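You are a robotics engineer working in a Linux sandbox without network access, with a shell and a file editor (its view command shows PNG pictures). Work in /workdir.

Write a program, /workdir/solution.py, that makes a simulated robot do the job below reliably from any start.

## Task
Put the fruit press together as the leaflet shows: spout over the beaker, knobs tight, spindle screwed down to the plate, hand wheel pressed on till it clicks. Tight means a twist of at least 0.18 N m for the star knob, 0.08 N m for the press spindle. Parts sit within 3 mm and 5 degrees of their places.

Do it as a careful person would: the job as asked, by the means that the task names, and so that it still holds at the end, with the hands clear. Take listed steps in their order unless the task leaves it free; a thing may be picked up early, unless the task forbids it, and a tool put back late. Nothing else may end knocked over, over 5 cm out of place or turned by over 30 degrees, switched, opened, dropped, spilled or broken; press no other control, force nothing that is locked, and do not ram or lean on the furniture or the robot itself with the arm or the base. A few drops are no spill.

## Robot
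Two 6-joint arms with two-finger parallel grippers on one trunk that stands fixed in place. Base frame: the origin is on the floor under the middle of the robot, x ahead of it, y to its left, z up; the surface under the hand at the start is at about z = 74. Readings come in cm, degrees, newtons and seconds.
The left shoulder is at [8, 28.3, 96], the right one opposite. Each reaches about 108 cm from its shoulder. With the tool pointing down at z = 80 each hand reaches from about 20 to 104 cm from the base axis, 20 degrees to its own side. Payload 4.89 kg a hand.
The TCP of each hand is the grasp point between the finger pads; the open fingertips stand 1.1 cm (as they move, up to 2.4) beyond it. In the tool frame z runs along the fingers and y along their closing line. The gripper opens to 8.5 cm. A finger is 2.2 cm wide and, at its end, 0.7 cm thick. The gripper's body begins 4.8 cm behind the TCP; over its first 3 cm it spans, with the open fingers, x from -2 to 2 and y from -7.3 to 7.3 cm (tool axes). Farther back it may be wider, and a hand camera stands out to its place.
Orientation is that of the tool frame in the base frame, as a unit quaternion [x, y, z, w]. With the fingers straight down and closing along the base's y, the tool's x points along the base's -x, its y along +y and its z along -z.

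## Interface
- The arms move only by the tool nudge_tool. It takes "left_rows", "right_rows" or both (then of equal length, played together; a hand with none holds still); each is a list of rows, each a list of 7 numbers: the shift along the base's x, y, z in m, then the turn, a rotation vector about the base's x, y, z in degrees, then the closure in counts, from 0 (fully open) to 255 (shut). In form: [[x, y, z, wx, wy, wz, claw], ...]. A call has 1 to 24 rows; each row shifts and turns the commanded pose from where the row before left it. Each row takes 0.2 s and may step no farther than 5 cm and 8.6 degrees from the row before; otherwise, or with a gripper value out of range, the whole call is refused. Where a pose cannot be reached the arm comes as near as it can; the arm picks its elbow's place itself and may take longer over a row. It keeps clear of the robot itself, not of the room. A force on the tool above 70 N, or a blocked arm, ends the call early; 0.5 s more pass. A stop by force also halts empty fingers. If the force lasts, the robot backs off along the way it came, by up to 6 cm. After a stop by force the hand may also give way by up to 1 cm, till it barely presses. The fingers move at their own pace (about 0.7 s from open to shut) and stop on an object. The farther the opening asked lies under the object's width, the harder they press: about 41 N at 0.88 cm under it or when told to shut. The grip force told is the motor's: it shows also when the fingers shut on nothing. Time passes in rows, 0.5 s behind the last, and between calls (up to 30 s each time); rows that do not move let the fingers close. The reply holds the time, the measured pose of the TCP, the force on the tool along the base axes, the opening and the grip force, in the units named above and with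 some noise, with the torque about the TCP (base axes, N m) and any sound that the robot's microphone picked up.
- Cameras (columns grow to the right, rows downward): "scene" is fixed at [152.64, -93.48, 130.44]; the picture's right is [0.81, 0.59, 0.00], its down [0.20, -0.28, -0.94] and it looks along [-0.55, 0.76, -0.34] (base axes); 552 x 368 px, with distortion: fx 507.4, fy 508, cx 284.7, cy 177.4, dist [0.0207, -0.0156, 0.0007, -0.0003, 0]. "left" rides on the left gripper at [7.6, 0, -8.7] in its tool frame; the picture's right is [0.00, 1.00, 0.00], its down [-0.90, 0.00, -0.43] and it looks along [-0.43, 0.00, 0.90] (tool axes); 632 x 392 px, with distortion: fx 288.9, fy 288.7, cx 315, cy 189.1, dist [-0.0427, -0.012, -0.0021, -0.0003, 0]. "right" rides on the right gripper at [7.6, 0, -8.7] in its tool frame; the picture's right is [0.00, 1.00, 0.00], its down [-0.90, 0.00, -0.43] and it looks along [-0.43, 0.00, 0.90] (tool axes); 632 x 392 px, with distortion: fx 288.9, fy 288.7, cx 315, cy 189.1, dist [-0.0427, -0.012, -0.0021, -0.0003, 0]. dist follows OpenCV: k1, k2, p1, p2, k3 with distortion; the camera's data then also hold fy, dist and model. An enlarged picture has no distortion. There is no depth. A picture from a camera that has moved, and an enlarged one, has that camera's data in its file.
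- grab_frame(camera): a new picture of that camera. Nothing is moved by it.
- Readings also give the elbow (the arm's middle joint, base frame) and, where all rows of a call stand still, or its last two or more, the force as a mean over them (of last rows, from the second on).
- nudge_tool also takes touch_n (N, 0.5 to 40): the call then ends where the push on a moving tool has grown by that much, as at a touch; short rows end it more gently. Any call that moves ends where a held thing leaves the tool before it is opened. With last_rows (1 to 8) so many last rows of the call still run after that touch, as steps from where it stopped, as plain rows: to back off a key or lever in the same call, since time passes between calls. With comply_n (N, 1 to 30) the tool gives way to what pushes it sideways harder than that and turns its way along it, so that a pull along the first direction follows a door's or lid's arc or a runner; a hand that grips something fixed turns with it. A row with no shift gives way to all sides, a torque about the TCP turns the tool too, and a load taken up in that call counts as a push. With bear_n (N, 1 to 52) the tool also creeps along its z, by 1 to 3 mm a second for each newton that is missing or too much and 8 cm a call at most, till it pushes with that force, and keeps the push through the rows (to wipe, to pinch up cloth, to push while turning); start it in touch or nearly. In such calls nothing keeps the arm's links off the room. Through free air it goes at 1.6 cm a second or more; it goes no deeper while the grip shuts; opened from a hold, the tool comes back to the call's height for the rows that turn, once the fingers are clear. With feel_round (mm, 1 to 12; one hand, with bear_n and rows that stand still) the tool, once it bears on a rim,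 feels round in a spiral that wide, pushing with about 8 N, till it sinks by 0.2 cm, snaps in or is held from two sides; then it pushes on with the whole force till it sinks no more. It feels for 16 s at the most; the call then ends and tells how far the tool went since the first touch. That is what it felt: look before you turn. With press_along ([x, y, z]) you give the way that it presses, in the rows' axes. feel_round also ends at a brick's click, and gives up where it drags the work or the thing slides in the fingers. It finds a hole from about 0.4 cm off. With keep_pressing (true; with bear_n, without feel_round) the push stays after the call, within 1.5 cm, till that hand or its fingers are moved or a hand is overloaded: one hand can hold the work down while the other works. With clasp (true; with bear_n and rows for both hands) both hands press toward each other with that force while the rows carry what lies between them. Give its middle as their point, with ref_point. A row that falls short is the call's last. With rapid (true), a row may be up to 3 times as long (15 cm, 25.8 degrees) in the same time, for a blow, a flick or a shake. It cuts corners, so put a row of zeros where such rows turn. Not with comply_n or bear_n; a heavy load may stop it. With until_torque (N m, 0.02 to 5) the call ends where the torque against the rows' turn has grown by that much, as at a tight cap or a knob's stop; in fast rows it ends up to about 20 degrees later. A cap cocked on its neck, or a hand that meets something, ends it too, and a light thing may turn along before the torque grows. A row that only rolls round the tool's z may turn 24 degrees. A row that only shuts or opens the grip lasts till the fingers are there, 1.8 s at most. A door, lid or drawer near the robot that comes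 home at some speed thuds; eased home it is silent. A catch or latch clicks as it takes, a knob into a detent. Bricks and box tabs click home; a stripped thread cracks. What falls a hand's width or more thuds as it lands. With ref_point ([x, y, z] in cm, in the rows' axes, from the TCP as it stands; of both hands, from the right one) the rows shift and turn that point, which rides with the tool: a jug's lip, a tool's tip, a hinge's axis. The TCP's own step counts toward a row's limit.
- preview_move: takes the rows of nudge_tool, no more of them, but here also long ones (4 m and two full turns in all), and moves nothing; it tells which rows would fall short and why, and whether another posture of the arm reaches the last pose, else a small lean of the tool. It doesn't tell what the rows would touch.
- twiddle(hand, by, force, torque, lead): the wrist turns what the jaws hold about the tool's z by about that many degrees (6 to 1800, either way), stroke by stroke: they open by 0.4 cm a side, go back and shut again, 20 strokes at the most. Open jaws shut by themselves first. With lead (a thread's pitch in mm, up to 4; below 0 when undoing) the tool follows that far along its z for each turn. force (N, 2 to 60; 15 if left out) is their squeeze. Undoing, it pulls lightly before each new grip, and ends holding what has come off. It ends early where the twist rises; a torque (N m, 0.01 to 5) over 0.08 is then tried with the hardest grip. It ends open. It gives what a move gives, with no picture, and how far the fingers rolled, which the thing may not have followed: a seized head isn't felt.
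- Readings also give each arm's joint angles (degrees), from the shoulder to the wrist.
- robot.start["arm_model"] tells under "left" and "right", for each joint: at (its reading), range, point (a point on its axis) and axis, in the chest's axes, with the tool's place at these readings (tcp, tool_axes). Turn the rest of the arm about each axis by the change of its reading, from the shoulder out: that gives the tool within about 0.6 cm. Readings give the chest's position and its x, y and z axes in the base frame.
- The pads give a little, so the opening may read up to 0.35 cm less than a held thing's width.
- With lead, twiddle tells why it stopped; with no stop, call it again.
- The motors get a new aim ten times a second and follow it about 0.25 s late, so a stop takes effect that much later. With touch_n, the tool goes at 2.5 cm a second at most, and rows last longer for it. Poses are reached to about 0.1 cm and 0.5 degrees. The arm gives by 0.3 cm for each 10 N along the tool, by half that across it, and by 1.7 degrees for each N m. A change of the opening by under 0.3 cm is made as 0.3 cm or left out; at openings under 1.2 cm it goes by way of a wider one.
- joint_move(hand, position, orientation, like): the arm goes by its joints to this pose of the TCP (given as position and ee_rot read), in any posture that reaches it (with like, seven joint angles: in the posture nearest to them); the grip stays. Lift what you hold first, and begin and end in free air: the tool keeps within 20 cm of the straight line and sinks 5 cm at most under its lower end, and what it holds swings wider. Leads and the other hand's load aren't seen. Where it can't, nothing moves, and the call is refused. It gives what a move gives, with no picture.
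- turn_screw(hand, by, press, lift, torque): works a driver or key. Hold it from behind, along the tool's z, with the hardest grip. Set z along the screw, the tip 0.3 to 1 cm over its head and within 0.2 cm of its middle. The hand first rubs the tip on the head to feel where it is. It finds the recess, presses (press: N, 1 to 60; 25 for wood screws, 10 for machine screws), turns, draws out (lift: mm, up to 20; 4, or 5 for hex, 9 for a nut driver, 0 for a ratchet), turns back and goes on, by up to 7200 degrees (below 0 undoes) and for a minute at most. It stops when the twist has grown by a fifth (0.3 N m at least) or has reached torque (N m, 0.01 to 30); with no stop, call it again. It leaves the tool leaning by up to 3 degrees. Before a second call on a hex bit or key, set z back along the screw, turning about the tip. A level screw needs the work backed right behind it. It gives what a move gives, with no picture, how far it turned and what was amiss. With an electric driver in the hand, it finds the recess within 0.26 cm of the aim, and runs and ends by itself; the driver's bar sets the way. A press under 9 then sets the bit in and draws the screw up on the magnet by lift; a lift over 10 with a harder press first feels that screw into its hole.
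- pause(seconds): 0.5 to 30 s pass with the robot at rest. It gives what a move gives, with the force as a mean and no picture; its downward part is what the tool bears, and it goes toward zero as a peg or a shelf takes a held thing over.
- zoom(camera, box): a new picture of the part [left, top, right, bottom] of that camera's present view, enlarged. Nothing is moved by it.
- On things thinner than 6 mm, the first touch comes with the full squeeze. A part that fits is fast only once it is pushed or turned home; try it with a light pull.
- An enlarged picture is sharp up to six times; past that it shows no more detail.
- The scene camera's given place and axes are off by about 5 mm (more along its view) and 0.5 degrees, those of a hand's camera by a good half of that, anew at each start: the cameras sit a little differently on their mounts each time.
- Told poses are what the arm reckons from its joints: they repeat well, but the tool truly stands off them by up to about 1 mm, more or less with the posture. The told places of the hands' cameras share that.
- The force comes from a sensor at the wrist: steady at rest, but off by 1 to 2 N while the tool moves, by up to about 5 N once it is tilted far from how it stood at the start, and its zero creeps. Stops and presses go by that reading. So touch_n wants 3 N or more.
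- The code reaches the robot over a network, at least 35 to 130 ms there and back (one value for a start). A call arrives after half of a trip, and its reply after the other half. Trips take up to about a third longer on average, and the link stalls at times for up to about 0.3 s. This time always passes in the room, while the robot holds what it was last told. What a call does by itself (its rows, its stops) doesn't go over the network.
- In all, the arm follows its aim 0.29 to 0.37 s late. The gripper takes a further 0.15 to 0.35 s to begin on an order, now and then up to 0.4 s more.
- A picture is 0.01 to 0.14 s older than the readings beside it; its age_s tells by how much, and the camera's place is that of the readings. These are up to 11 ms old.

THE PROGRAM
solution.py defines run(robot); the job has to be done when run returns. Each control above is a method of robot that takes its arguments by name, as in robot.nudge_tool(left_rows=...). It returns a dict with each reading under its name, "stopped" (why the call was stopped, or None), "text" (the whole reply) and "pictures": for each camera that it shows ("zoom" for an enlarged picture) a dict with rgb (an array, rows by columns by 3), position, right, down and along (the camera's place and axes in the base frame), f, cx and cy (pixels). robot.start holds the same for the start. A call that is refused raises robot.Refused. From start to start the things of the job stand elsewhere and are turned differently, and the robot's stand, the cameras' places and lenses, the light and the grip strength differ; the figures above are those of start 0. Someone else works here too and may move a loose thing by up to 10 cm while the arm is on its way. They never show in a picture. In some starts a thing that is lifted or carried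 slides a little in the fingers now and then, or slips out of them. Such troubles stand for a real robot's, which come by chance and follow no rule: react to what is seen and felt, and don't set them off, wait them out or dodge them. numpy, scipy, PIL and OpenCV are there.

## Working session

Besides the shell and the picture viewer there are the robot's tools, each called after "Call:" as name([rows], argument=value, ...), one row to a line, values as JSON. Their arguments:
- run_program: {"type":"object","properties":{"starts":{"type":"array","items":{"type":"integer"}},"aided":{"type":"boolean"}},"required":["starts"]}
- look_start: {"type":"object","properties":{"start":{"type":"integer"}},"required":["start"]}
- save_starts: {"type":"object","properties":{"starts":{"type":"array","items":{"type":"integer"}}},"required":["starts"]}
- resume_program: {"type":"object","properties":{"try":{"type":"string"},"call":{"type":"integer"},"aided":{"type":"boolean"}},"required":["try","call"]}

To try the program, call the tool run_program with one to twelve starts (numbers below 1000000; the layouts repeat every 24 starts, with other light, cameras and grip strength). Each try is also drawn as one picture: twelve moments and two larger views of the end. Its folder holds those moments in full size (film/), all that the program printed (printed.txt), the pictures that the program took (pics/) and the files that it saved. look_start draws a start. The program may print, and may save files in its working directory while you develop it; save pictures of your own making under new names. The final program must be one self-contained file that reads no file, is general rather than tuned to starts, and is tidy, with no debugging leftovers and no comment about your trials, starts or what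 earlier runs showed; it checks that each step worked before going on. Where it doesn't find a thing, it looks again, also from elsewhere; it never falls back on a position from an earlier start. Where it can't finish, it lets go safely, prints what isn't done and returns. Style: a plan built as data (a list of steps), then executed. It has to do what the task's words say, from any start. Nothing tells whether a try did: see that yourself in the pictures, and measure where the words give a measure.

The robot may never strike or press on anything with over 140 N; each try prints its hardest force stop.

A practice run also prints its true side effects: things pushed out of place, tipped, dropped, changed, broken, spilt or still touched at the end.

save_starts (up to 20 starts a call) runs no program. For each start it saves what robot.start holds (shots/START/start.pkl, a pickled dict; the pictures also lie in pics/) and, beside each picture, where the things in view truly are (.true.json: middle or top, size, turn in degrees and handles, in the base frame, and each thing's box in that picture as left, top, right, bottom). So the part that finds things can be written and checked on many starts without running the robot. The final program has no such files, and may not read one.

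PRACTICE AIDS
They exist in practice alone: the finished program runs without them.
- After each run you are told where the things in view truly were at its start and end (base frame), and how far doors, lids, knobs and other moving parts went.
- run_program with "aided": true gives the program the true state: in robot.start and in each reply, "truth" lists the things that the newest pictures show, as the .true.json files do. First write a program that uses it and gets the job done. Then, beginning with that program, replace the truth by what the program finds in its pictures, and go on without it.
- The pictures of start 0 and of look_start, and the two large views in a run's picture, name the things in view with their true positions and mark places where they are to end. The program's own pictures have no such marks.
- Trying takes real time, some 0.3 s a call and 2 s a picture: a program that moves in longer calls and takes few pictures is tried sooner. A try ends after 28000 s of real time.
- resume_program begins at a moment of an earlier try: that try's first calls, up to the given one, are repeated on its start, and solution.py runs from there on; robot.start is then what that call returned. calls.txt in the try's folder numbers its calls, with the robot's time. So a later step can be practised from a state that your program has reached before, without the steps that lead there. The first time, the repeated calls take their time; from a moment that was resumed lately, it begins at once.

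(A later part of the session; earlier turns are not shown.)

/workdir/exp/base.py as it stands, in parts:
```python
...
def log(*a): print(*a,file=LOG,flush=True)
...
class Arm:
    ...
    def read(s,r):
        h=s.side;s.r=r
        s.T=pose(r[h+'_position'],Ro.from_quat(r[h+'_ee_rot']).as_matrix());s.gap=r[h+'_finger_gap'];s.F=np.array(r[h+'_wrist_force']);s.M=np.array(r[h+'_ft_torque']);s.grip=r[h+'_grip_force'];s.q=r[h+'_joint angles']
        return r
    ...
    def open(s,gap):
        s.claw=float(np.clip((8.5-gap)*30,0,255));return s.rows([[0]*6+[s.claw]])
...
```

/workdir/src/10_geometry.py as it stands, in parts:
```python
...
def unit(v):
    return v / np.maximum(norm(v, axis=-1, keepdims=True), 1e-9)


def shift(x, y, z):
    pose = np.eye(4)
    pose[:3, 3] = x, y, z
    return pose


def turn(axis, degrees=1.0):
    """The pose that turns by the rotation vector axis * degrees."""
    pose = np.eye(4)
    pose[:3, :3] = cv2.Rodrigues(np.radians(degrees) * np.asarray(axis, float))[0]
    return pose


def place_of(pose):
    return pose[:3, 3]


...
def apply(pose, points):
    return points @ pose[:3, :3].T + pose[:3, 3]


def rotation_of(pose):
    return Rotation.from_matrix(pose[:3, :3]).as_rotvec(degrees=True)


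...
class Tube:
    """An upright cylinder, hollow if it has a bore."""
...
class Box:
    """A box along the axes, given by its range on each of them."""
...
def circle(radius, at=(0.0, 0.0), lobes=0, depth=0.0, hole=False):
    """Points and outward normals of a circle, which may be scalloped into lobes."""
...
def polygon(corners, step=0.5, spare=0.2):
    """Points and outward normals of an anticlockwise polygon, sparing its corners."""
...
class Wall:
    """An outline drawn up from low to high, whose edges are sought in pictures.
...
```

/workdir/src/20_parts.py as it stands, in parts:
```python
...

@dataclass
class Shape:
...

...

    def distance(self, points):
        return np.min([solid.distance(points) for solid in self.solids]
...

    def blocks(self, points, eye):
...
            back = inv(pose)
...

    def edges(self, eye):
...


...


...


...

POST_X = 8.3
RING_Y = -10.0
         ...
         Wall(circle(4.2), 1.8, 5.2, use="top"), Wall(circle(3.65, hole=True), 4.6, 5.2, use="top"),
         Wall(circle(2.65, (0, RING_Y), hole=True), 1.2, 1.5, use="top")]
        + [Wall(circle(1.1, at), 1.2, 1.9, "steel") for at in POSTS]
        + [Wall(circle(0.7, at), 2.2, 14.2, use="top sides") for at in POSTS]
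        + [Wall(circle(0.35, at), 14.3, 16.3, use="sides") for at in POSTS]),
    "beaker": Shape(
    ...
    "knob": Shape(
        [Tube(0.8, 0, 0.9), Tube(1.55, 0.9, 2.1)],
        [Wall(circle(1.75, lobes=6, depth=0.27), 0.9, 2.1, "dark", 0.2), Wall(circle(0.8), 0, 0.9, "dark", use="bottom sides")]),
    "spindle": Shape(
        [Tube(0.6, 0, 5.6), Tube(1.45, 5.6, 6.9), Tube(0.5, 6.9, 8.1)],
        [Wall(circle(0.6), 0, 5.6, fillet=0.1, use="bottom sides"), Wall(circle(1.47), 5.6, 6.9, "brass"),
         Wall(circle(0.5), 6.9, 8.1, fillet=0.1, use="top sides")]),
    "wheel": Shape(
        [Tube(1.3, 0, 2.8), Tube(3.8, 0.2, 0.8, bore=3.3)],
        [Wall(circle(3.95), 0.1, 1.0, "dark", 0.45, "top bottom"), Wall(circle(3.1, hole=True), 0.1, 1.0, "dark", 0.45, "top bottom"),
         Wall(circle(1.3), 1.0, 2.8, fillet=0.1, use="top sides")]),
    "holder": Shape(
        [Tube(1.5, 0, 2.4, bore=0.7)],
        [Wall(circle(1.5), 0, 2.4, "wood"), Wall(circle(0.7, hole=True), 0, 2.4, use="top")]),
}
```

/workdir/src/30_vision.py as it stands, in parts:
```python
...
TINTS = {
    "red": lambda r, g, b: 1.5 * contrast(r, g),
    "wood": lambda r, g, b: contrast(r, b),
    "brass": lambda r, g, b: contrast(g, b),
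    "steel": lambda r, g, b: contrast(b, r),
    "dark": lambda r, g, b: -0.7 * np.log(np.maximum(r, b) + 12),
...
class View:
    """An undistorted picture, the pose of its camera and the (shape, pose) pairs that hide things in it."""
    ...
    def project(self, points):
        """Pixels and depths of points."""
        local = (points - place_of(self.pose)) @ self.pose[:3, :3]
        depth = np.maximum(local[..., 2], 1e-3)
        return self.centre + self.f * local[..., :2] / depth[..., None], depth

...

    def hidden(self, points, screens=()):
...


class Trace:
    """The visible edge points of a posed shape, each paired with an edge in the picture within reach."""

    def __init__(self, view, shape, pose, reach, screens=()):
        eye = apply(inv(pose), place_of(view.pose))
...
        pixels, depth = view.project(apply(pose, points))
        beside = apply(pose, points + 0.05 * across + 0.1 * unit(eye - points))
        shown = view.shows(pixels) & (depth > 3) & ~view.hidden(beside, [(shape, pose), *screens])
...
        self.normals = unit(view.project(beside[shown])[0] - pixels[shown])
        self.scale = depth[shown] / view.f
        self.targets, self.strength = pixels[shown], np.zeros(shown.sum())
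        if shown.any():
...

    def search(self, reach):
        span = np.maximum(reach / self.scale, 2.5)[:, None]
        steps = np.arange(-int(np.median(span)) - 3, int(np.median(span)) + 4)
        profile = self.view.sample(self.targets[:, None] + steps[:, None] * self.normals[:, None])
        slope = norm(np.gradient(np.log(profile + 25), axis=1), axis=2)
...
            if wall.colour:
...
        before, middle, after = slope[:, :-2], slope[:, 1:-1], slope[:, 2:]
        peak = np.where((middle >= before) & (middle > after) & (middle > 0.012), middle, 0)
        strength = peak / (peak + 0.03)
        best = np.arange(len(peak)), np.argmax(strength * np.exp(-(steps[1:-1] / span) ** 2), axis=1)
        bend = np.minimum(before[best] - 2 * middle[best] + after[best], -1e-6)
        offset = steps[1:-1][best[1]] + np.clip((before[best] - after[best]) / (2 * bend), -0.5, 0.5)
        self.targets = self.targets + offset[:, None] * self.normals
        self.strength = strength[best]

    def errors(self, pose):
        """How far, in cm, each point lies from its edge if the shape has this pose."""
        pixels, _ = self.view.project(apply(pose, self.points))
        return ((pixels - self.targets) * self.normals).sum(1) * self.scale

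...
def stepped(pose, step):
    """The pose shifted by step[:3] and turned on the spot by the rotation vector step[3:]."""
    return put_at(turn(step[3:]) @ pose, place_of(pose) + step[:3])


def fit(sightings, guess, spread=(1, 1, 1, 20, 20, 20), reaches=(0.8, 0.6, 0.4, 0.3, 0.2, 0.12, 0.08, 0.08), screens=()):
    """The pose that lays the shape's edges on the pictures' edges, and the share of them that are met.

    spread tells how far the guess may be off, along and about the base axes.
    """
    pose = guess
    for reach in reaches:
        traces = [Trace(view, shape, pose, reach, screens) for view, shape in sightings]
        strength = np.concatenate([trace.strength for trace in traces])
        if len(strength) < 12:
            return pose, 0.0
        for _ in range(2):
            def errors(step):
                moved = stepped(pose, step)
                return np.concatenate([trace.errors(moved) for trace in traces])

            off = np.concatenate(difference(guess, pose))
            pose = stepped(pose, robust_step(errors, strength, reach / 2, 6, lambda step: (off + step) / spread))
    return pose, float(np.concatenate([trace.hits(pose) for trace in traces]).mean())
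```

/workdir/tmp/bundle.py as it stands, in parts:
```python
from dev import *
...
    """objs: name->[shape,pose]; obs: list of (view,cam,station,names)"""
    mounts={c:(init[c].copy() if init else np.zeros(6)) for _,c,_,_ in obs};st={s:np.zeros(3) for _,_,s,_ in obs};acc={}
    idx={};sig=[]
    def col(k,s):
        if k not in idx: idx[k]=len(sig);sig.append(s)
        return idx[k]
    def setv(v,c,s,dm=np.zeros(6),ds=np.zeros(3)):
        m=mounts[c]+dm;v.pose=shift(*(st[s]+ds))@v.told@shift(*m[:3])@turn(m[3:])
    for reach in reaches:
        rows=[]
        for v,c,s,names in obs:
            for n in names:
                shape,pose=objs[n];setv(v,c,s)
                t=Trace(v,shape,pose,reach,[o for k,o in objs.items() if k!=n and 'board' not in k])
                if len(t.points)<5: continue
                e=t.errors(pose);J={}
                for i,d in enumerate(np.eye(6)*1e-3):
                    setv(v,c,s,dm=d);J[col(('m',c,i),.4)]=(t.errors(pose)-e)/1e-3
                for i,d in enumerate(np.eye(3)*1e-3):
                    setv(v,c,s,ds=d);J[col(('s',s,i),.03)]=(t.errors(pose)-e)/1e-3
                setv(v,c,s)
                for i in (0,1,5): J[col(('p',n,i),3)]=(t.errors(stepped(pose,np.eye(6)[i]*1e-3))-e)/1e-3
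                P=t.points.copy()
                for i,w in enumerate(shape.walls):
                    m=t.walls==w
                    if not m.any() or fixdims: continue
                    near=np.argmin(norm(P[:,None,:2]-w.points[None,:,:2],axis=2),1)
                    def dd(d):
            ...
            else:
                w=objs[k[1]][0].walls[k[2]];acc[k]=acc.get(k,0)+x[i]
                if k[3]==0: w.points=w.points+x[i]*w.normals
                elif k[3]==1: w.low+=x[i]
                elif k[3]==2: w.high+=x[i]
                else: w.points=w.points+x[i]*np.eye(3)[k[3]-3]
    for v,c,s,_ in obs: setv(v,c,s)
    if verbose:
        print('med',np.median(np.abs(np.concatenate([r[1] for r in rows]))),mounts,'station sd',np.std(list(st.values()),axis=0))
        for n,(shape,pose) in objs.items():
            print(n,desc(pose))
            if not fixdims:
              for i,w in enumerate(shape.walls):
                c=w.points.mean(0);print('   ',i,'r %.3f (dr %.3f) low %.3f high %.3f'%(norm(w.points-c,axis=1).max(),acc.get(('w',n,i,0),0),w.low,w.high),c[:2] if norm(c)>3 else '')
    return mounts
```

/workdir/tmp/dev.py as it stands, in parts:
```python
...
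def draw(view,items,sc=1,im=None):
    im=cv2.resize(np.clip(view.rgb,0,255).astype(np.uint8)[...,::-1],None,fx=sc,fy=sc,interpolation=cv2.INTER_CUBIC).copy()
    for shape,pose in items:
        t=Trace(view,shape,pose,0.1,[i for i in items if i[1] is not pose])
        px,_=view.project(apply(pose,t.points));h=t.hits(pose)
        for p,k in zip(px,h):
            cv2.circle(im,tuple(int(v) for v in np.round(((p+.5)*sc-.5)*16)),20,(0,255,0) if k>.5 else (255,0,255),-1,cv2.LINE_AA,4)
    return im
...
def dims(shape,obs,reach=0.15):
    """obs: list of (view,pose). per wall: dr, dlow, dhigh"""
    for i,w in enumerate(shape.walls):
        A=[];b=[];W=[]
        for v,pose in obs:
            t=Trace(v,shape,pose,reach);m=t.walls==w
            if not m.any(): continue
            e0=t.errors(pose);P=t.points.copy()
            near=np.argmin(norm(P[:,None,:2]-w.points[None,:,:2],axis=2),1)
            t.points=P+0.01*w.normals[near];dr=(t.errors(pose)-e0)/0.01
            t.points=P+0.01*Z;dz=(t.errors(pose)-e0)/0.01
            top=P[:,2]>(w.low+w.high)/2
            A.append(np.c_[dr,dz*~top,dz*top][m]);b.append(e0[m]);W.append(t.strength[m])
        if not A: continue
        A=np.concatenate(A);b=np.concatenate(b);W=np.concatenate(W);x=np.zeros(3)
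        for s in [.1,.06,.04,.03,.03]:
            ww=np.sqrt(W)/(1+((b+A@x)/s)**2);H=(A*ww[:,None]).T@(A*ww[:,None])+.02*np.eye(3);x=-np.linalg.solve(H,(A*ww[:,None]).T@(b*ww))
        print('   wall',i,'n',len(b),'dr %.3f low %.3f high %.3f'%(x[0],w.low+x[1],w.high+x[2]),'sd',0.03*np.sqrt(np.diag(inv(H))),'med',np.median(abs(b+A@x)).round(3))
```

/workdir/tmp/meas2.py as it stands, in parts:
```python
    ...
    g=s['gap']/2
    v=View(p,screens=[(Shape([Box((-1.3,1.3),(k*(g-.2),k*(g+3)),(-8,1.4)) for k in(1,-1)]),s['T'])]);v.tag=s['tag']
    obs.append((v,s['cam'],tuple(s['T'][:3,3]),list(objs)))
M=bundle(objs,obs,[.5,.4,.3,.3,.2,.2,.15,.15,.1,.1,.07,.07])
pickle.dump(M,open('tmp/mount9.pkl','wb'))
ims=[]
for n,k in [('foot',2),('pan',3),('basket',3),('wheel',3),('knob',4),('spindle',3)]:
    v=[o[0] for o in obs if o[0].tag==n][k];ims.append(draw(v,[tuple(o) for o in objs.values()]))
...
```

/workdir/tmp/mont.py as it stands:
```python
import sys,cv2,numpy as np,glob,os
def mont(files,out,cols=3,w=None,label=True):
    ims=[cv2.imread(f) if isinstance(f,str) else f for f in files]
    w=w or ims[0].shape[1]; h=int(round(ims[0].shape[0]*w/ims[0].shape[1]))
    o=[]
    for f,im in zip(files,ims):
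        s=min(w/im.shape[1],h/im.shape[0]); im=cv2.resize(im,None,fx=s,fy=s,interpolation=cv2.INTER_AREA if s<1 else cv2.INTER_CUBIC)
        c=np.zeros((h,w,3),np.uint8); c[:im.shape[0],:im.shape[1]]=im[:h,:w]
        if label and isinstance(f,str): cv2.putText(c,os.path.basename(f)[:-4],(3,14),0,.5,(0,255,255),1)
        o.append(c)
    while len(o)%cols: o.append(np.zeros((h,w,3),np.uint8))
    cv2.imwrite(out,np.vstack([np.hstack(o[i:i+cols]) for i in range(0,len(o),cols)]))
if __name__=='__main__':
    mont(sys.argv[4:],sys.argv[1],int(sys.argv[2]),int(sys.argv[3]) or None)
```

View /workdir/tmp/m.png

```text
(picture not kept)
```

```bash
cd /workdir; python3 - <<'E'
s=open('/workdir/src/20_parts.py').read()
a=s.index('@dataclass\nclass Shape');b=s.index('POST_X =')
s=s[:a]+'''@dataclass
class Shape:
    """Solids that take up room, walls that show as edges, and (shape, pose) members."""

    solids: list = ()
    walls: list = ()
    members: list = ()

    def distance(self, points):
        return np.min([solid.distance(points) for solid in self.solids]
                      + [shape.distance(apply(inv(pose), points)) for shape, pose in self.members], axis=0)

    def blocks(self, points, eye):
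        blocked = np.zeros(len(points), bool)
        for solid in self.solids:
            blocked |= solid.blocks(points, eye - points)
        for shape, pose in self.members:
            back = inv(pose)
            blocked |= shape.blocks(apply(back, points), apply(back, eye))
        return blocked

    def edges(self, eye):
        for wall in self.walls:
            for points, across in wall.edges(eye):
                yield points, across, np.full(len(points), wall)
        for shape, pose in self.members:
            for points, across, walls in shape.edges(apply(inv(pose), eye)):
                yield apply(pose, points), across @ pose[:3, :3].T, walls


def fingertip(gap):
    """How far the fingertips stand beyond the TCP at an opening."""
    return np.sqrt(5.75 ** 2 - (gap / 2 - 0.55) ** 2) - 3.3


PAD = Shape([Box((-1.1, 1.1), (-3.75, 0), (0, 0.75)), Box((-1.2, 1.2), (-5, -1.2), (0.3, 1.6)),
             Box((-2, 2), (-9, -3.9), (0.1, 4.5))],
            [Wall(tuple(column[:-4] for column in polygon([(1.1, -3.4), (1.1, 0), (-1.1, 0), (-1.1, -3.4)], 0.5, 0.55)),
                  0, 0.75, "dark", use="top bottom")])


def fingers(gap):
    """The two fingers in the tool frame."""
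    right = shift(0, -gap / 2, fingertip(gap)) @ turn(X, 90)
    return Shape(members=[(PAD, right), (PAD, turn(Z, 180) @ right)])


'''+s[b:]
open('/workdir/src/20_parts.py','w').write(s)
s=open('/workdir/src/30_vision.py').read()
a=s.index('    def hidden(');b=s.index('class Trace')
s=s[:a]+'''    def hidden(self, points, screens=()):
        return Shape(members=[*self.screens, *screens]).blocks(points, place_of(self.pose))


'''+s[b:]
s=s.replace('''        pieces = [(points, across, np.full(len(points), i))
                  for i, wall in enumerate(shape.walls) for points, across in wall.edges(eye)]
        points, across, wall = (np.concatenate(column) for column in zip(*pieces))
''','''        points, across, walls = (np.concatenate(column) for column in zip(*shape.edges(eye)))
''').replace("self.view, self.points, self.wall = view, points[shown], wall[shown]","self.view, self.points, self.walls = view, points[shown], walls[shown]")
s=s.replace("self.search(shape, reach)","self.search(reach)").replace("def search(self, shape, reach)","def search(self, reach)")
s=s.replace('''        for i, wall in enumerate(shape.walls):
            if wall.colour:
                tint = TINTS[wall.colour](*np.moveaxis(profile[self.wall == i], 2, 0))
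                slope[self.wall == i] = -np.gradient(tint, axis=1)
''','''        for wall in set(self.walls):
            if wall.colour:
                own = self.walls == wall
                slope[own] = -np.gradient(TINTS[wall.colour](*np.moveaxis(profile[own], 2, 0)), axis=1)
''')
s=s.replace("def fit(shape, guess, views,","def fit(sightings, guess,").replace("for view in views]","for view, shape in sightings]")
open('/workdir/src/30_vision.py','w').write(s)
for f in ['dev','bundle']:
    s=open(f'/workdir/tmp/{f}.py').read().replace('t.wall==i','t.walls==w')
    s=s.replace("def bundle(objs,obs,reaches,verbose=True,fixdims=False):","def bundle(objs,obs,reaches,verbose=True,fixdims=False,init=None):").replace("mounts={c:np.zeros(6) for","mounts={c:(init[c].copy() if init else np.zeros(6)) for")
    open(f'/workdir/tmp/{f}.py','w').write(s)
E
cat > tmp/fing.py <<'E'
from dev import *
def fingcal(S,cam,show=None,gaps=None):
    F=[s for s in S if s['tag']=='fing' and s['cam']==cam]
    if gaps: F=[F[i] for i in gaps]
    sight=[(View(s['pic']),fingers(s['gap'])) for s in F]
    T=F[-1]['T'];told=sight[-1][0].told
    for v,_ in sight: v.pose=told
    p,sc=fit(sight,T,spread=(.5,.5,.5,.5,.5,.5),reaches=(.8,.6,.4,.3,.2,.1,.06,.04,.03,.03))
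    m=inv(told)@T@inv(p)@told
    if show is not None: show+=[draw(v,[(f,p)]) for v,f in sight[::3]]
    e=np.concatenate([Trace(v,f,p,.05).errors(p) for v,f in sight])
    print(cam,sc,np.r_[place_of(m),rotation_of(m)],'err',np.median(abs(e)),'true cam',place_of(inv(p)@told))
    return np.r_[place_of(m),rotation_of(m)]
if __name__=='__main__':
    S=pickle.load(open('runs/007_start9/shots.pkl','rb'));ims=[]
    for c in ['left','right']:
        fingcal(S,c,ims);fingcal(S,c,gaps=[0,3]);fingcal(S,c,gaps=[0])
    mont(ims,'tmp/m.png',2,632)
    for s in S[44:50]: print(s['pic']['position'],s['pic']['along'],s['pic']['age_s'])
E
python3 tmp/fing.py
```

```text
left 0.8063192206708943 [ 0.314 -0.01   0.766 -0.053  0.121  0.151] err 0.008318421700738977 true cam [ 7.28   0.244 -7.954]
left 0.32519806518161726 [ 0.248 -0.062  0.128 -0.    -0.015 -0.026] err 0.08579773744361373 true cam [ 7.601  0.178 -8.507]
left 0.5822326312608442 [ 0.071 -0.218 -0.014  0.006  0.01  -0.004] err 0.004345195643216501 true cam [ 7.803  0.001 -8.569]
right 0.7441279103804 [ 0.023  0.421  0.081 -0.019 -0.041 -0.135] err 0.014186198699172321 true cam [ 7.352  0.064 -8.813]
right 0.7287972505718483 [ 0.017  0.431  0.085 -0.024 -0.004 -0.074] err 0.006661420134533172 true cam [ 7.342  0.058 -8.813]
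right 0.6804510469764681 [ 0.062  0.396 -0.085 -0.011  0.01  -0.032] err 0.004745673475231171 true cam [ 7.446  0.112 -8.952]
[ 63.77 -39.9  103.09] [ 0.007  0.429 -0.903] 0.035
[ 63.77 -39.87 103.09] [ 0.006  0.429 -0.903] 0.031
[ 63.77 -39.87 103.09] [ 0.006  0.429 -0.903] 0.051
[ 63.77 -39.86 103.1 ] [ 0.006  0.429 -0.903] 0.03
[ 63.77 -39.85 103.1 ] [ 0.006  0.429 -0.903] 0.027
[ 63.77 -39.85 103.1 ] [ 0.006  0.429 -0.903] 0.043
```

View /workdir/tmp/m.png

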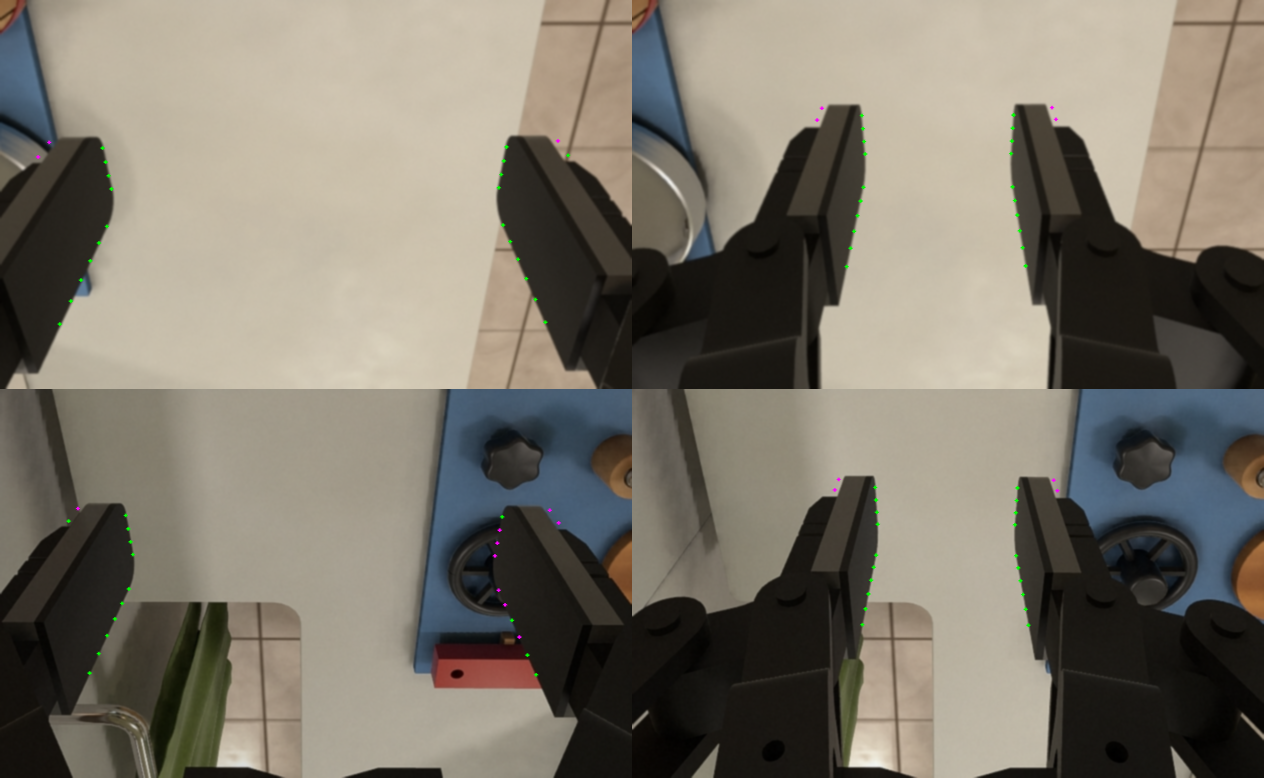

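```bash
cd /workdir; python3 - <<'E'
s=open('/workdir/src/10_geometry.py').read()
s+='''class Line:
    """A straight stretch of a silhouette that is always seen from the same side."""

    def __init__(self, start, end, outward, colour):
        self.points, self.way = np.linspace(start, end, 6), np.subtract(end, start)
        self.outward, self.colour = np.array(outward), colour

    def edges(self, eye):
        across = unit(np.cross(self.way, eye - self.points))
        yield self.points, across * np.sign(across @ self.outward)[:, None]


'''
open('/workdir/src/10_geometry.py','w').write(s)
s=open('/workdir/src/20_parts.py').read()
a=s.index('PAD = ');b=s.index('POST_X =')
s=s[:a]+'''FINGER = Shape(
    [Box((-1.1, 1.1), (0, 0.7), (-3.75, -0.25)), Box((-0.9, 0.9), (0, 0.7), (-1, 0)),
     Box((-1.1, 1.1), (0.5, 1.5), (-5, -0.7)), Box((-0.6, 2), (0.1, 4.5), (-9, -4.1))],
    [Line((-0.6, 0, 0), (0.6, 0, 0), (0, -1, 1), "dark"), Line((-1.1, 0, -3.4), (-1.1, 0, -0.6), (-1, -1, 0), "dark"),
     Line((1.0, 0.12, -0.1), (1.0, 0.5, -0.1), (1, 0, 1), "dark"),
     Line((-1.1, 0.06, -3.75), (-1.1, 0.22, -3.75), (-1, 0, -1), "dark")])


def fingers(gap):
    """The two fingers in the tool frame."""
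    pose = shift(0, gap / 2, fingertip(gap))
    return Shape(members=[(FINGER, pose), (FINGER, turn(Z, 180) @ pose)])


'''+s[b:]
open('/workdir/src/20_parts.py','w').write(s)
s=open('/workdir/tmp/meas2.py').read()
s=s.replace("M=bundle(objs,obs,[.5,.4,.3,.3,.2,.2,.15,.15,.1,.1,.07,.07])","from fing import fingcal\ninit={c:fingcal(S,c) for c in['left','right']}\ninit=bundle(objs,obs,[.6,.5,.4,.3,.3,.2,.2],False,True,init)\nM=bundle(objs,obs,[.3,.2,.2,.15,.15,.1,.1,.07,.07],init=init)")
s=s.replace("screens=[(Shape([Box((-1.3,1.3),(k*(g-.2),k*(g+3)),(-8,1.4)) for k in(1,-1)]),s['T'])]","screens=[(fingers(s['gap']),s['T'])]")
open('/workdir/tmp/meas2.py','w').write(s)
E
sed -i 's/reaches=(.8,.6,.4,.3,.2,.1,.06,.04,.03,.03)/reaches=(1,1,.8,.6,.4,.3,.2,.1,.06,.04,.03,.03)/; s/spread=(.5,.5,.5,.5,.5,.5)/spread=(2,2,2,1,1,1)/' tmp/fing.py; python3 tmp/fing.py | head -6; python3 tmp/meas2.py
```

```text
left 0.8344079620538618 [0.283 0.134 0.694 1.087 0.25  0.151] err 0.010525107179257209 true cam [ 7.181  0.213 -8.081]
left 0.7756893483108755 [ 0.305 -0.037  0.743 -0.079  0.17   0.292] err 0.011920144019876356 true cam [ 7.314  0.235 -7.963]
left 0.7549870837311591 [ 0.297 -0.049  0.737 -0.066  0.204  0.275] err 0.0033073922021342062 true cam [ 7.327  0.227 -7.964]
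right 0.8174301085928115 [-0.032  0.434  0.048  0.105  0.198 -0.082] err 0.009858348546494191 true cam [ 7.355  0.008 -8.847]
right 0.7330489214701184 [-0.017  0.407  0.066 -0.057  0.14  -0.016] err 0.005757287862899918 true cam [ 7.372  0.024 -8.82 ]
right 0.5811434338377891 [ 0.099  0.289 -0.186 -0.047 -0.058 -0.031] err 0.03955942806660952 true cam [ 7.587  0.15  -8.997]
left 0.8344079620538618 [0.283 0.134 0.694 1.087 0.25  0.151] err 0.010525107179257209 true cam [ 7.181  0.213 -8.081]
right 0.8174301085928115 [-0.032  0.434  0.048  0.105  0.198 -0.082] err 0.009858348546494191 true cam [ 7.355  0.008 -8.847]
med 0.032924470769504804 {'left': array([0.17 , 0.097, 0.831, 0.553, 0.36 , 0.197]), 'right': array([-0.012,  0.231,  0.014, -0.182,  0.243, -0.278])} station sd [0.012 0.011 0.01 ]
plate [ 66.355 -20.492  74.8  ] yaw 2.36 tilt 0.00
    0 r 4.542 (dr -0.008) low 0.141 high 1.006 
    1 r 1.903 (dr 0.003) low 1.179 high 1.223 
    2 r 1.269 (dr -0.031) low 1.233 high 3.221 
wheel [ 66.352 -31.78   74.8  ] yaw 3.22 tilt 0.00
    0 r 3.943 (dr -0.007) low 0.267 high 1.176 
    1 r 3.024 (dr 0.076) low 0.289 high 1.025 
    2 r 1.293 (dr -0.007) low 0.994 high 2.706 
spindle [ 57.868 -25.991  74.8  ] yaw -0.91 tilt 0.00
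    0 r 0.691 (dr 0.091) low 0.010 high 5.658 
    1 r 1.483 (dr 0.013) low 5.680 high 6.937 
    2 r 0.511 (dr 0.011) low 6.878 high 8.102 
holder [ 57.859 -25.979  74.8  ] yaw -1.26 tilt 0.00
    0 r 1.593 (dr 0.093) low 0.027 high 2.356 
    1 r 0.705 (dr -0.005) low 0.000 high 2.466 
knob [ 57.356 -33.166  74.8  ] yaw -0.20 tilt 0.00
    0 r 1.759 (dr 0.013) low 0.812 high 2.049 
    1 r 0.856 (dr 0.056) low -0.041 high 0.900 
beaker [ 33.449 -26.347  74.   ] yaw -2.25 tilt 0.00
    0 r 2.493 (dr -0.007) low 0.213 high 3.431 
    1 r 2.330 (dr 0.020) low 0.200 high 3.431 
beam [ 74.617 -25.994  75.6  ] yaw 89.97 tilt 0.00
    0 r 10.102 (dr 0.018) low -0.014 high 1.355 
    1 r 0.715 (dr 0.005) low 0.000 high 1.395 
    2 r 0.447 (dr 0.003) low 0.000 high 1.369 [-8.499 -0.026]
    3 r 0.440 (dr 0.010) low 0.000 high 1.395 [ 8.486 -0.023]
pan [66.841 22.199 74.8  ] yaw 112.16 tilt 0.00
    0 r 6.468 (dr 0.018) low 0.584 high 2.685 
    1 r 6.219 (dr -0.019) low 0.900 high 2.617 
    2 r 1.779 (dr -0.014) low 0.714 high 2.414 [ 0.046 -8.13 ]
basket [50.522 24.295 74.8  ] yaw 4.10 tilt 0.00
    0 r 5.171 (dr -0.029) low 0.076 high 6.978 
    1 r 4.674 (dr 0.026) low 4.800 high 7.022 
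    2 r 5.310 (dr 0.010) low 1.061 high 1.754 
    3 r 5.304 (dr 0.004) low 5.246 high 6.089 
foot [62.308 -0.362 74.   ] yaw -81.80 tilt 0.00
    0 r 11.770 (dr -0.056) low 0.034 high 1.088 
    1 r 4.226 (dr 0.026) low 1.800 high 5.146 
    2 r 3.655 (dr -0.005) low 4.600 high 5.295 
    3 r 2.699 (dr -0.049) low 1.200 high 1.401 [ -0.002 -10.045]
    4 r 1.160 (dr 0.060) low 1.266 high 1.943 [-8.4    0.017]
    5 r 1.078 (dr -0.022) low 1.227 high 1.907 [8.355 0.026]
    6 r 0.727 (dr 0.027) low 2.194 high 14.170 [-8.388  0.004]
    7 r 0.732 (dr 0.032) low 2.166 high 14.203 [ 8.276 -0.06 ]
    8 r 0.387 (dr 0.037) low 14.302 high 16.304 [-8.421  0.001]
    9 r 0.328 (dr -0.022) low 14.299 high 16.298 [8.336 0.016]
board [ 61.86  -25.982  74.   ] yaw 89.94 tilt 0.00
    0 r 18.864 (dr -0.033) low 0.000 high 0.753 
```

```bash
cd /workdir; python3 - <<'E'
s=open('/workdir/src/20_parts.py').read()
s=s.replace("POST_X = 8.3","POST_X = 8.5").replace("circle(0.7, at), 2.2, 14.2","circle(0.75, at), 2.2, 14.2").replace("circle(0.35, at)","circle(0.38, at)").replace("circle(1.1, at)","circle(1.15, at)").replace("circle(2.65,","circle(2.7,")
s=s.replace("Wall(circle(3.95), 0.1, 1.0,","Wall(circle(3.95), 0.25, 1.15,").replace("Wall(circle(3.1, hole=True), 0.1, 1.0,","Wall(circle(3.05, hole=True), 0.25, 1.15,").replace("Tube(3.8, 0.2, 0.8, bore=3.3)","Tube(3.82, 0.38, 1.02, bore=3.18)")
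s=s.replace("Tube(0.6, 0, 5.6), Tube(1.45, 5.6, 6.9)","Tube(0.65, 0, 5.7), Tube(1.45, 5.7, 6.9)").replace("circle(0.6), 0, 5.6","circle(0.68), 0, 5.7").replace("circle(1.47), 5.6","circle(1.48), 5.7")
s=s.replace("Tube(1.5, 0, 2.4, bore=0.7)","Tube(1.6, 0, 2.4, bore=0.8)").replace('Wall(circle(1.5), 0, 2.4, "wood"), Wall(circle(0.7, hole','Wall(circle(1.6), 0, 2.4, "wood", 0.1), Wall(circle(0.8, hole')
s=s.replace("Tube(0.8, 0, 0.9), Tube(1.55, 0.9, 2.1)","Tube(0.85, 0, 0.8), Tube(1.55, 0.85, 2.05)").replace("0.27), 0.9, 2.1","0.27), 0.8, 2.1").replace("circle(0.8), 0, 0.9","circle(0.85), 0, 0.8")
open('/workdir/src/20_parts.py','w').write(s)
s=open('/workdir/tmp/bundle.py').read()
s=s.replace("st={s:np.zeros(3)","st={s:np.zeros(6)").replace("ds=np.zeros(3)","ds=np.zeros(6)").replace("shift(*(st[s]+ds))@v.told","stepped(v.told,st[s]+ds)").replace("enumerate(np.eye(3)*1e-3)","enumerate(np.eye(6)*1e-3)").replace("col(('s',s,i),.03)","col(('s',s,i),.12)")
s=s.replace("        print('med'","        print([(c[0],st[s].round(2)) for s,c in {o[2]:o[1] for o in obs}.items()])\n        print('med'")
open('/workdir/tmp/bundle.py','w').write(s)
s=open('/workdir/tmp/meas2.py').read()
s=s.replace("[('foot',2),('pan',3),('basket',3),('wheel',3),('knob',4),('spindle',3)]","[('foot',1),('foot',4),('foot',5),('foot',7),('pan',3),('basket',3)]")
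open('/workdir/tmp/meas2.py','w').write(s)
E
python3 tmp/meas2.py | sed 's/array//g' | grep -v -E '^(plate|wheel|spindle|holder|knob|beaker) XX'
```

```text
left 0.8344079620538618 [0.283 0.134 0.694 1.087 0.25  0.151] err 0.010525107179257209 true cam [ 7.181  0.213 -8.081]
right 0.8174301085928115 [-0.032  0.434  0.048  0.105  0.198 -0.082] err 0.009858348546494191 true cam [ 7.355  0.008 -8.847]
[('l', ([ 0.04, -0.01,  0.07, -0.02, -0.02,  0.  ])), ('l', ([-0.09, -0.02,  0.02, -0.03,  0.03,  0.01])), ('l', ([ 0.  ,  0.01,  0.05, -0.  , -0.01, -0.01])), ('l', ([ 0.03,  0.07, -0.08, -0.04, -0.05,  0.05])), ('l', ([-0.  , -0.05, -0.04, -0.02, -0.02,  0.05])), ('l', ([ 0.03,  0.03, -0.1 ,  0.02, -0.04,  0.05])), ('l', ([ 0.04,  0.05,  0.02,  0.  , -0.04, -0.03])), ('l', ([ 0.04,  0.01,  0.09,  0.03, -0.01, -0.01])), ('l', ([-0.05,  0.02, -0.09,  0.02,  0.01, -0.02])), ('l', ([-0.02, -0.01, -0.07,  0.12,  0.04, -0.01])), ('r', ([ 0.04,  0.03,  0.01,  0.02, -0.  , -0.03])), ('r', ([ 0.04,  0.  ,  0.02,  0.03, -0.03, -0.02])), ('r', ([-0.02,  0.03,  0.04,  0.01, -0.03,  0.01])), ('r', ([-0.03,  0.03,  0.01,  0.02,  0.01,  0.02])), ('r', ([-0.03, -0.06, -0.04, -0.  , -0.02,  0.01])), ('r', ([-0.01, -0.04, -0.03,  0.02, -0.  , -0.  ])), ('r', ([-0.  , -0.03, -0.02, -0.  , -0.03, -0.01])), ('r', ([-0.01, -0.03,  0.  , -0.02, -0.  , -0.02])), ('r', ([ 0.  , -0.02,  0.03, -0.06,  0.01,  0.  ])), ('r', ([ 0.01, -0.04, -0.04, -0.02, -0.  , -0.  ])), ('r', ([-0.  , -0.  , -0.02, -0.  , -0.  ,  0.  ])), ('r', ([-0.01,  0.04,  0.01,  0.02,  0.  ,  0.  ]))]
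med 0.028072059532082305 {'left': ([ 0.243, -0.032,  0.77 ,  0.116,  0.296,  0.08 ]), 'right': ([-0.   ,  0.251, -0.033, -0.149,  0.192, -0.209])} station sd [0.032 0.035 0.05  0.034 0.021 0.024]
plate [ 66.367 -20.536  74.8  ] yaw 3.45 tilt 0.00
    0 r 4.548 (dr -0.002) low 0.137 high 1.000 
    1 r 1.907 (dr 0.007) low 1.176 high 1.214 
    2 r 1.276 (dr -0.024) low 1.215 high 3.212 
wheel [ 66.347 -31.838  74.8  ] yaw -0.29 tilt 0.00
    0 r 3.947 (dr -0.003) low 0.268 high 1.176 
    1 r 3.033 (dr 0.017) low 0.276 high 1.212 
    2 r 1.290 (dr -0.010) low 1.025 high 2.708 
spindle [ 57.865 -26.027  74.8  ] yaw -1.44 tilt 0.00
    0 r 0.687 (dr 0.007) low 0.009 high 5.738 
    1 r 1.486 (dr 0.006) low 5.693 high 6.944 
    2 r 0.511 (dr 0.011) low 6.899 high 8.117 
holder [ 57.856 -26.016  74.8  ] yaw -2.91 tilt 0.00
    0 r 1.596 (dr -0.004) low -0.040 high 2.418 
    1 r 0.822 (dr -0.022) low 0.000 high 2.401 
knob [ 57.341 -33.212  74.8  ] yaw -0.25 tilt 0.00
    0 r 1.760 (dr 0.014) low 0.808 high 2.055 
    1 r 0.874 (dr 0.024) low -0.019 high 0.800 
beaker [ 33.45  -26.338  74.   ] yaw -3.35 tilt 0.00
    0 r 2.501 (dr 0.001) low 0.167 high 3.380 
    1 r 2.338 (dr 0.012) low 0.200 high 3.382 
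beam [ 74.634 -26.058  75.6  ] yaw 89.89 tilt 0.00
    0 r 10.105 (dr 0.021) low -0.024 high 1.347 
    1 r 0.716 (dr 0.004) low 0.000 high 1.388 
    2 r 0.447 (dr 0.003) low 0.000 high 1.368 [-8.508 -0.022]
    3 r 0.440 (dr 0.010) low 0.000 high 1.383 [ 8.5   -0.024]
pan [66.921 22.268 74.8  ] yaw 113.00 tilt 0.00
    0 r 6.441 (dr -0.009) low 0.537 high 2.699 
    1 r 6.253 (dr -0.053) low 0.900 high 2.652 
    2 r 1.785 (dr -0.008) low 0.614 high 2.358 [ 0.011 -8.164]
basket [50.506 24.366 74.8  ] yaw -3.03 tilt 0.00
    0 r 5.211 (dr 0.011) low 0.125 high 6.971 
    1 r 4.693 (dr 0.007) low 4.800 high 6.950 
    2 r 5.322 (dr 0.022) low 1.130 high 1.728 
    3 r 5.319 (dr 0.019) low 5.221 high 6.111 
foot [62.33  -0.357 74.   ] yaw -81.93 tilt 0.00
    0 r 11.780 (dr -0.044) low 0.010 high 1.114 
    1 r 4.221 (dr 0.021) low 1.800 high 5.220 
    2 r 3.718 (dr -0.068) low 4.600 high 5.245 
    3 r 2.742 (dr -0.042) low 1.200 high 1.434 [ -0.01  -10.002]
    4 r 1.162 (dr 0.012) low 1.397 high 1.891 [-8.462 -0.005]
    5 r 1.202 (dr 0.052) low 1.338 high 1.919 [8.571 0.033]
    6 r 0.780 (dr 0.030) low 2.188 high 14.108 [-8.499 -0.013]
    7 r 0.768 (dr 0.018) low 2.223 high 14.068 [8.567 0.02 ]
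    8 r 0.377 (dr -0.003) low 14.292 high 16.307 [-8.475 -0.009]
    9 r 0.337 (dr -0.043) low 14.293 high 16.299 [8.521 0.025]
board [ 61.853 -26.027  74.   ] yaw 89.87 tilt 0.00
    0 r 18.883 (dr -0.010) low 0.000 high 0.734 
```

View /workdir/tmp/m.png

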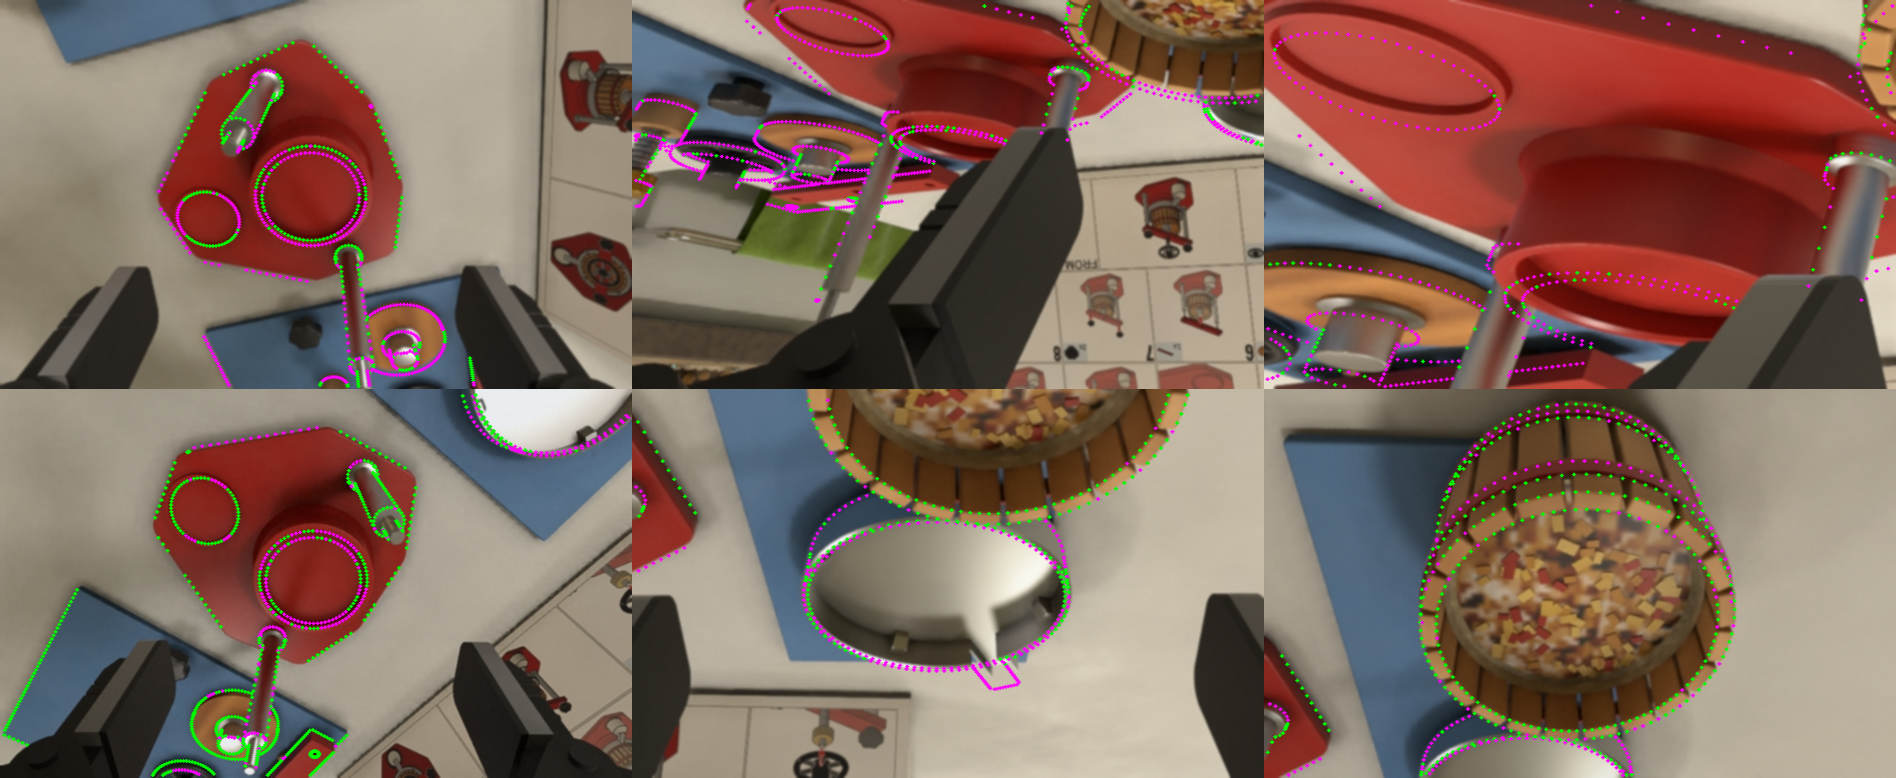

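```bash
cd /workdir; cat > tmp/meas3.py <<'E'
from dev import *
S=pickle.load(open('runs/007_start9/shots.pkl','rb'));M=pickle.load(open('tmp/mount9.pkl','rb'))
def V(s): m=M[s['cam']];return View(s['pic'],shift(*m[:3])@turn(m[3:]),[(fingers(s['gap']),s['T'])])
def profile(views,pose,rs,zs,sc=6):
    """edge strength of circles (r,z)"""
    out=np.zeros((len(zs),len(rs)));a=np.linspace(0,2*np.pi,90,endpoint=False);o=np.c_[np.cos(a),np.sin(a),0*a];t=np.cross(Z,o)
    for v in views:
        L=np.log(v.rgb+25);gx=cv2.Sobel(L,-1,1,0)/8;gy=cv2.Sobel(L,-1,0,1)/8
        for i,z in enumerate(zs):
            P=rs[:,None,None]*o+z*Z;p,_=v.project(apply(pose,P));q,_=v.project(apply(pose,P+.01*t));n=unit(q-p);p=p.astype('f4')
            g=cv2.remap(gx,p[...,0],p[...,1],1)*n[...,1:]-cv2.remap(gy,p[...,0],p[...,1],1)*n[...,:1];g=norm(g,axis=2)
            out[i]+=(g/(g+.08)).mean(1)
    mx=ndimage.maximum_filter(out,7);pk=sorted([(round(out[i,j]/len(views),2),round(rs[j],2),round(zs[i],2)) for i,j in zip(*np.nonzero(out==mx))])[::-1][:7]
    print([tuple(map(float,p)) for p in pk])
F=shift(62.33,-.357,74)@turn(Z,-81.93)
vs=[V(s) for s in S[36:] if s['tag']=='foot']
ar=np.arange
profile(vs,F,ar(3,5,.02),ar(0.5,6,.03))
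profile(vs,F@shift(0,-10,0),ar(2.3,3.3,.02),ar(0.8,2,.03))
profile(vs,F@shift(8.5,0,0),ar(.2,1,.02),ar(13,17,.03));profile(vs,F@shift(-8.5,0,0),ar(.2,1,.02),ar(13,17,.03))
profile([V(s) for s in S[:32] if s['tag']=='pan'],shift(66.92,22.27,74.8),ar(5.5,7,.02),ar(0,3.2,.03))
profile([V(s) for s in S[:34] if s['tag']=='basket'],shift(50.5,24.37,74.8),ar(4,5.7,.02),ar(-.3,7.5,.03))
ims=[]
for i in (21,27,30):
    v=V(S[i]);P=shift(66.92,22.27,74.8)@turn(Z,113);im=draw(v,[(SHAPES['pan'],P)],3);c=v.project(apply(P,np.array([0,-7.5,1.5])))[0]*3
    ims.append(cv2.getRectSubPix(im,(420,420),tuple(c)))
mont(ims,'tmp/m.png',3)
E
python3 tmp/meas3.py
```

```text
[(0.71, 4.28, 4.67), (0.65, 4.42, 3.59), (0.64, 4.46, 4.22), (0.63, 4.14, 4.01), (0.61, 4.78, 4.88), (0.53, 4.92, 2.63), (0.52, 4.94, 3.29)]
[(0.62, 2.86, 0.92), (0.61, 2.74, 1.22), (0.53, 2.96, 1.46), (0.47, 2.6, 1.82), (0.41, 2.38, 1.76), (0.36, 3.28, 1.79)]
[(0.61, 0.8, 14.02), (0.6, 0.32, 16.48), (0.48, 0.46, 15.91), (0.48, 0.22, 13.6), (0.47, 0.3, 13.96), (0.47, 0.2, 13.81), (0.46, 0.2, 13.18)]
[(0.6, 0.8, 13.93), (0.55, 0.4, 16.06), (0.55, 0.36, 16.24), (0.52, 0.4, 14.02), (0.5, 0.44, 14.38), (0.5, 0.28, 13.57), (0.46, 0.44, 15.46)]
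[(0.58, 6.4, 2.52), (0.56, 6.48, 2.25), (0.55, 6.58, 2.4), (0.46, 6.64, 0.54), (0.46, 6.52, 0.21), (0.44, 6.28, 0.78), (0.43, 6.32, 1.23)]
[(0.53, 4.72, 6.75), (0.5, 5.32, 1.47), (0.48, 5.46, 1.65), (0.48, 5.38, 5.82), (0.48, 5.26, 6.75), (0.45, 5.24, -0.21), (0.45, 4.84, 4.56)]
```

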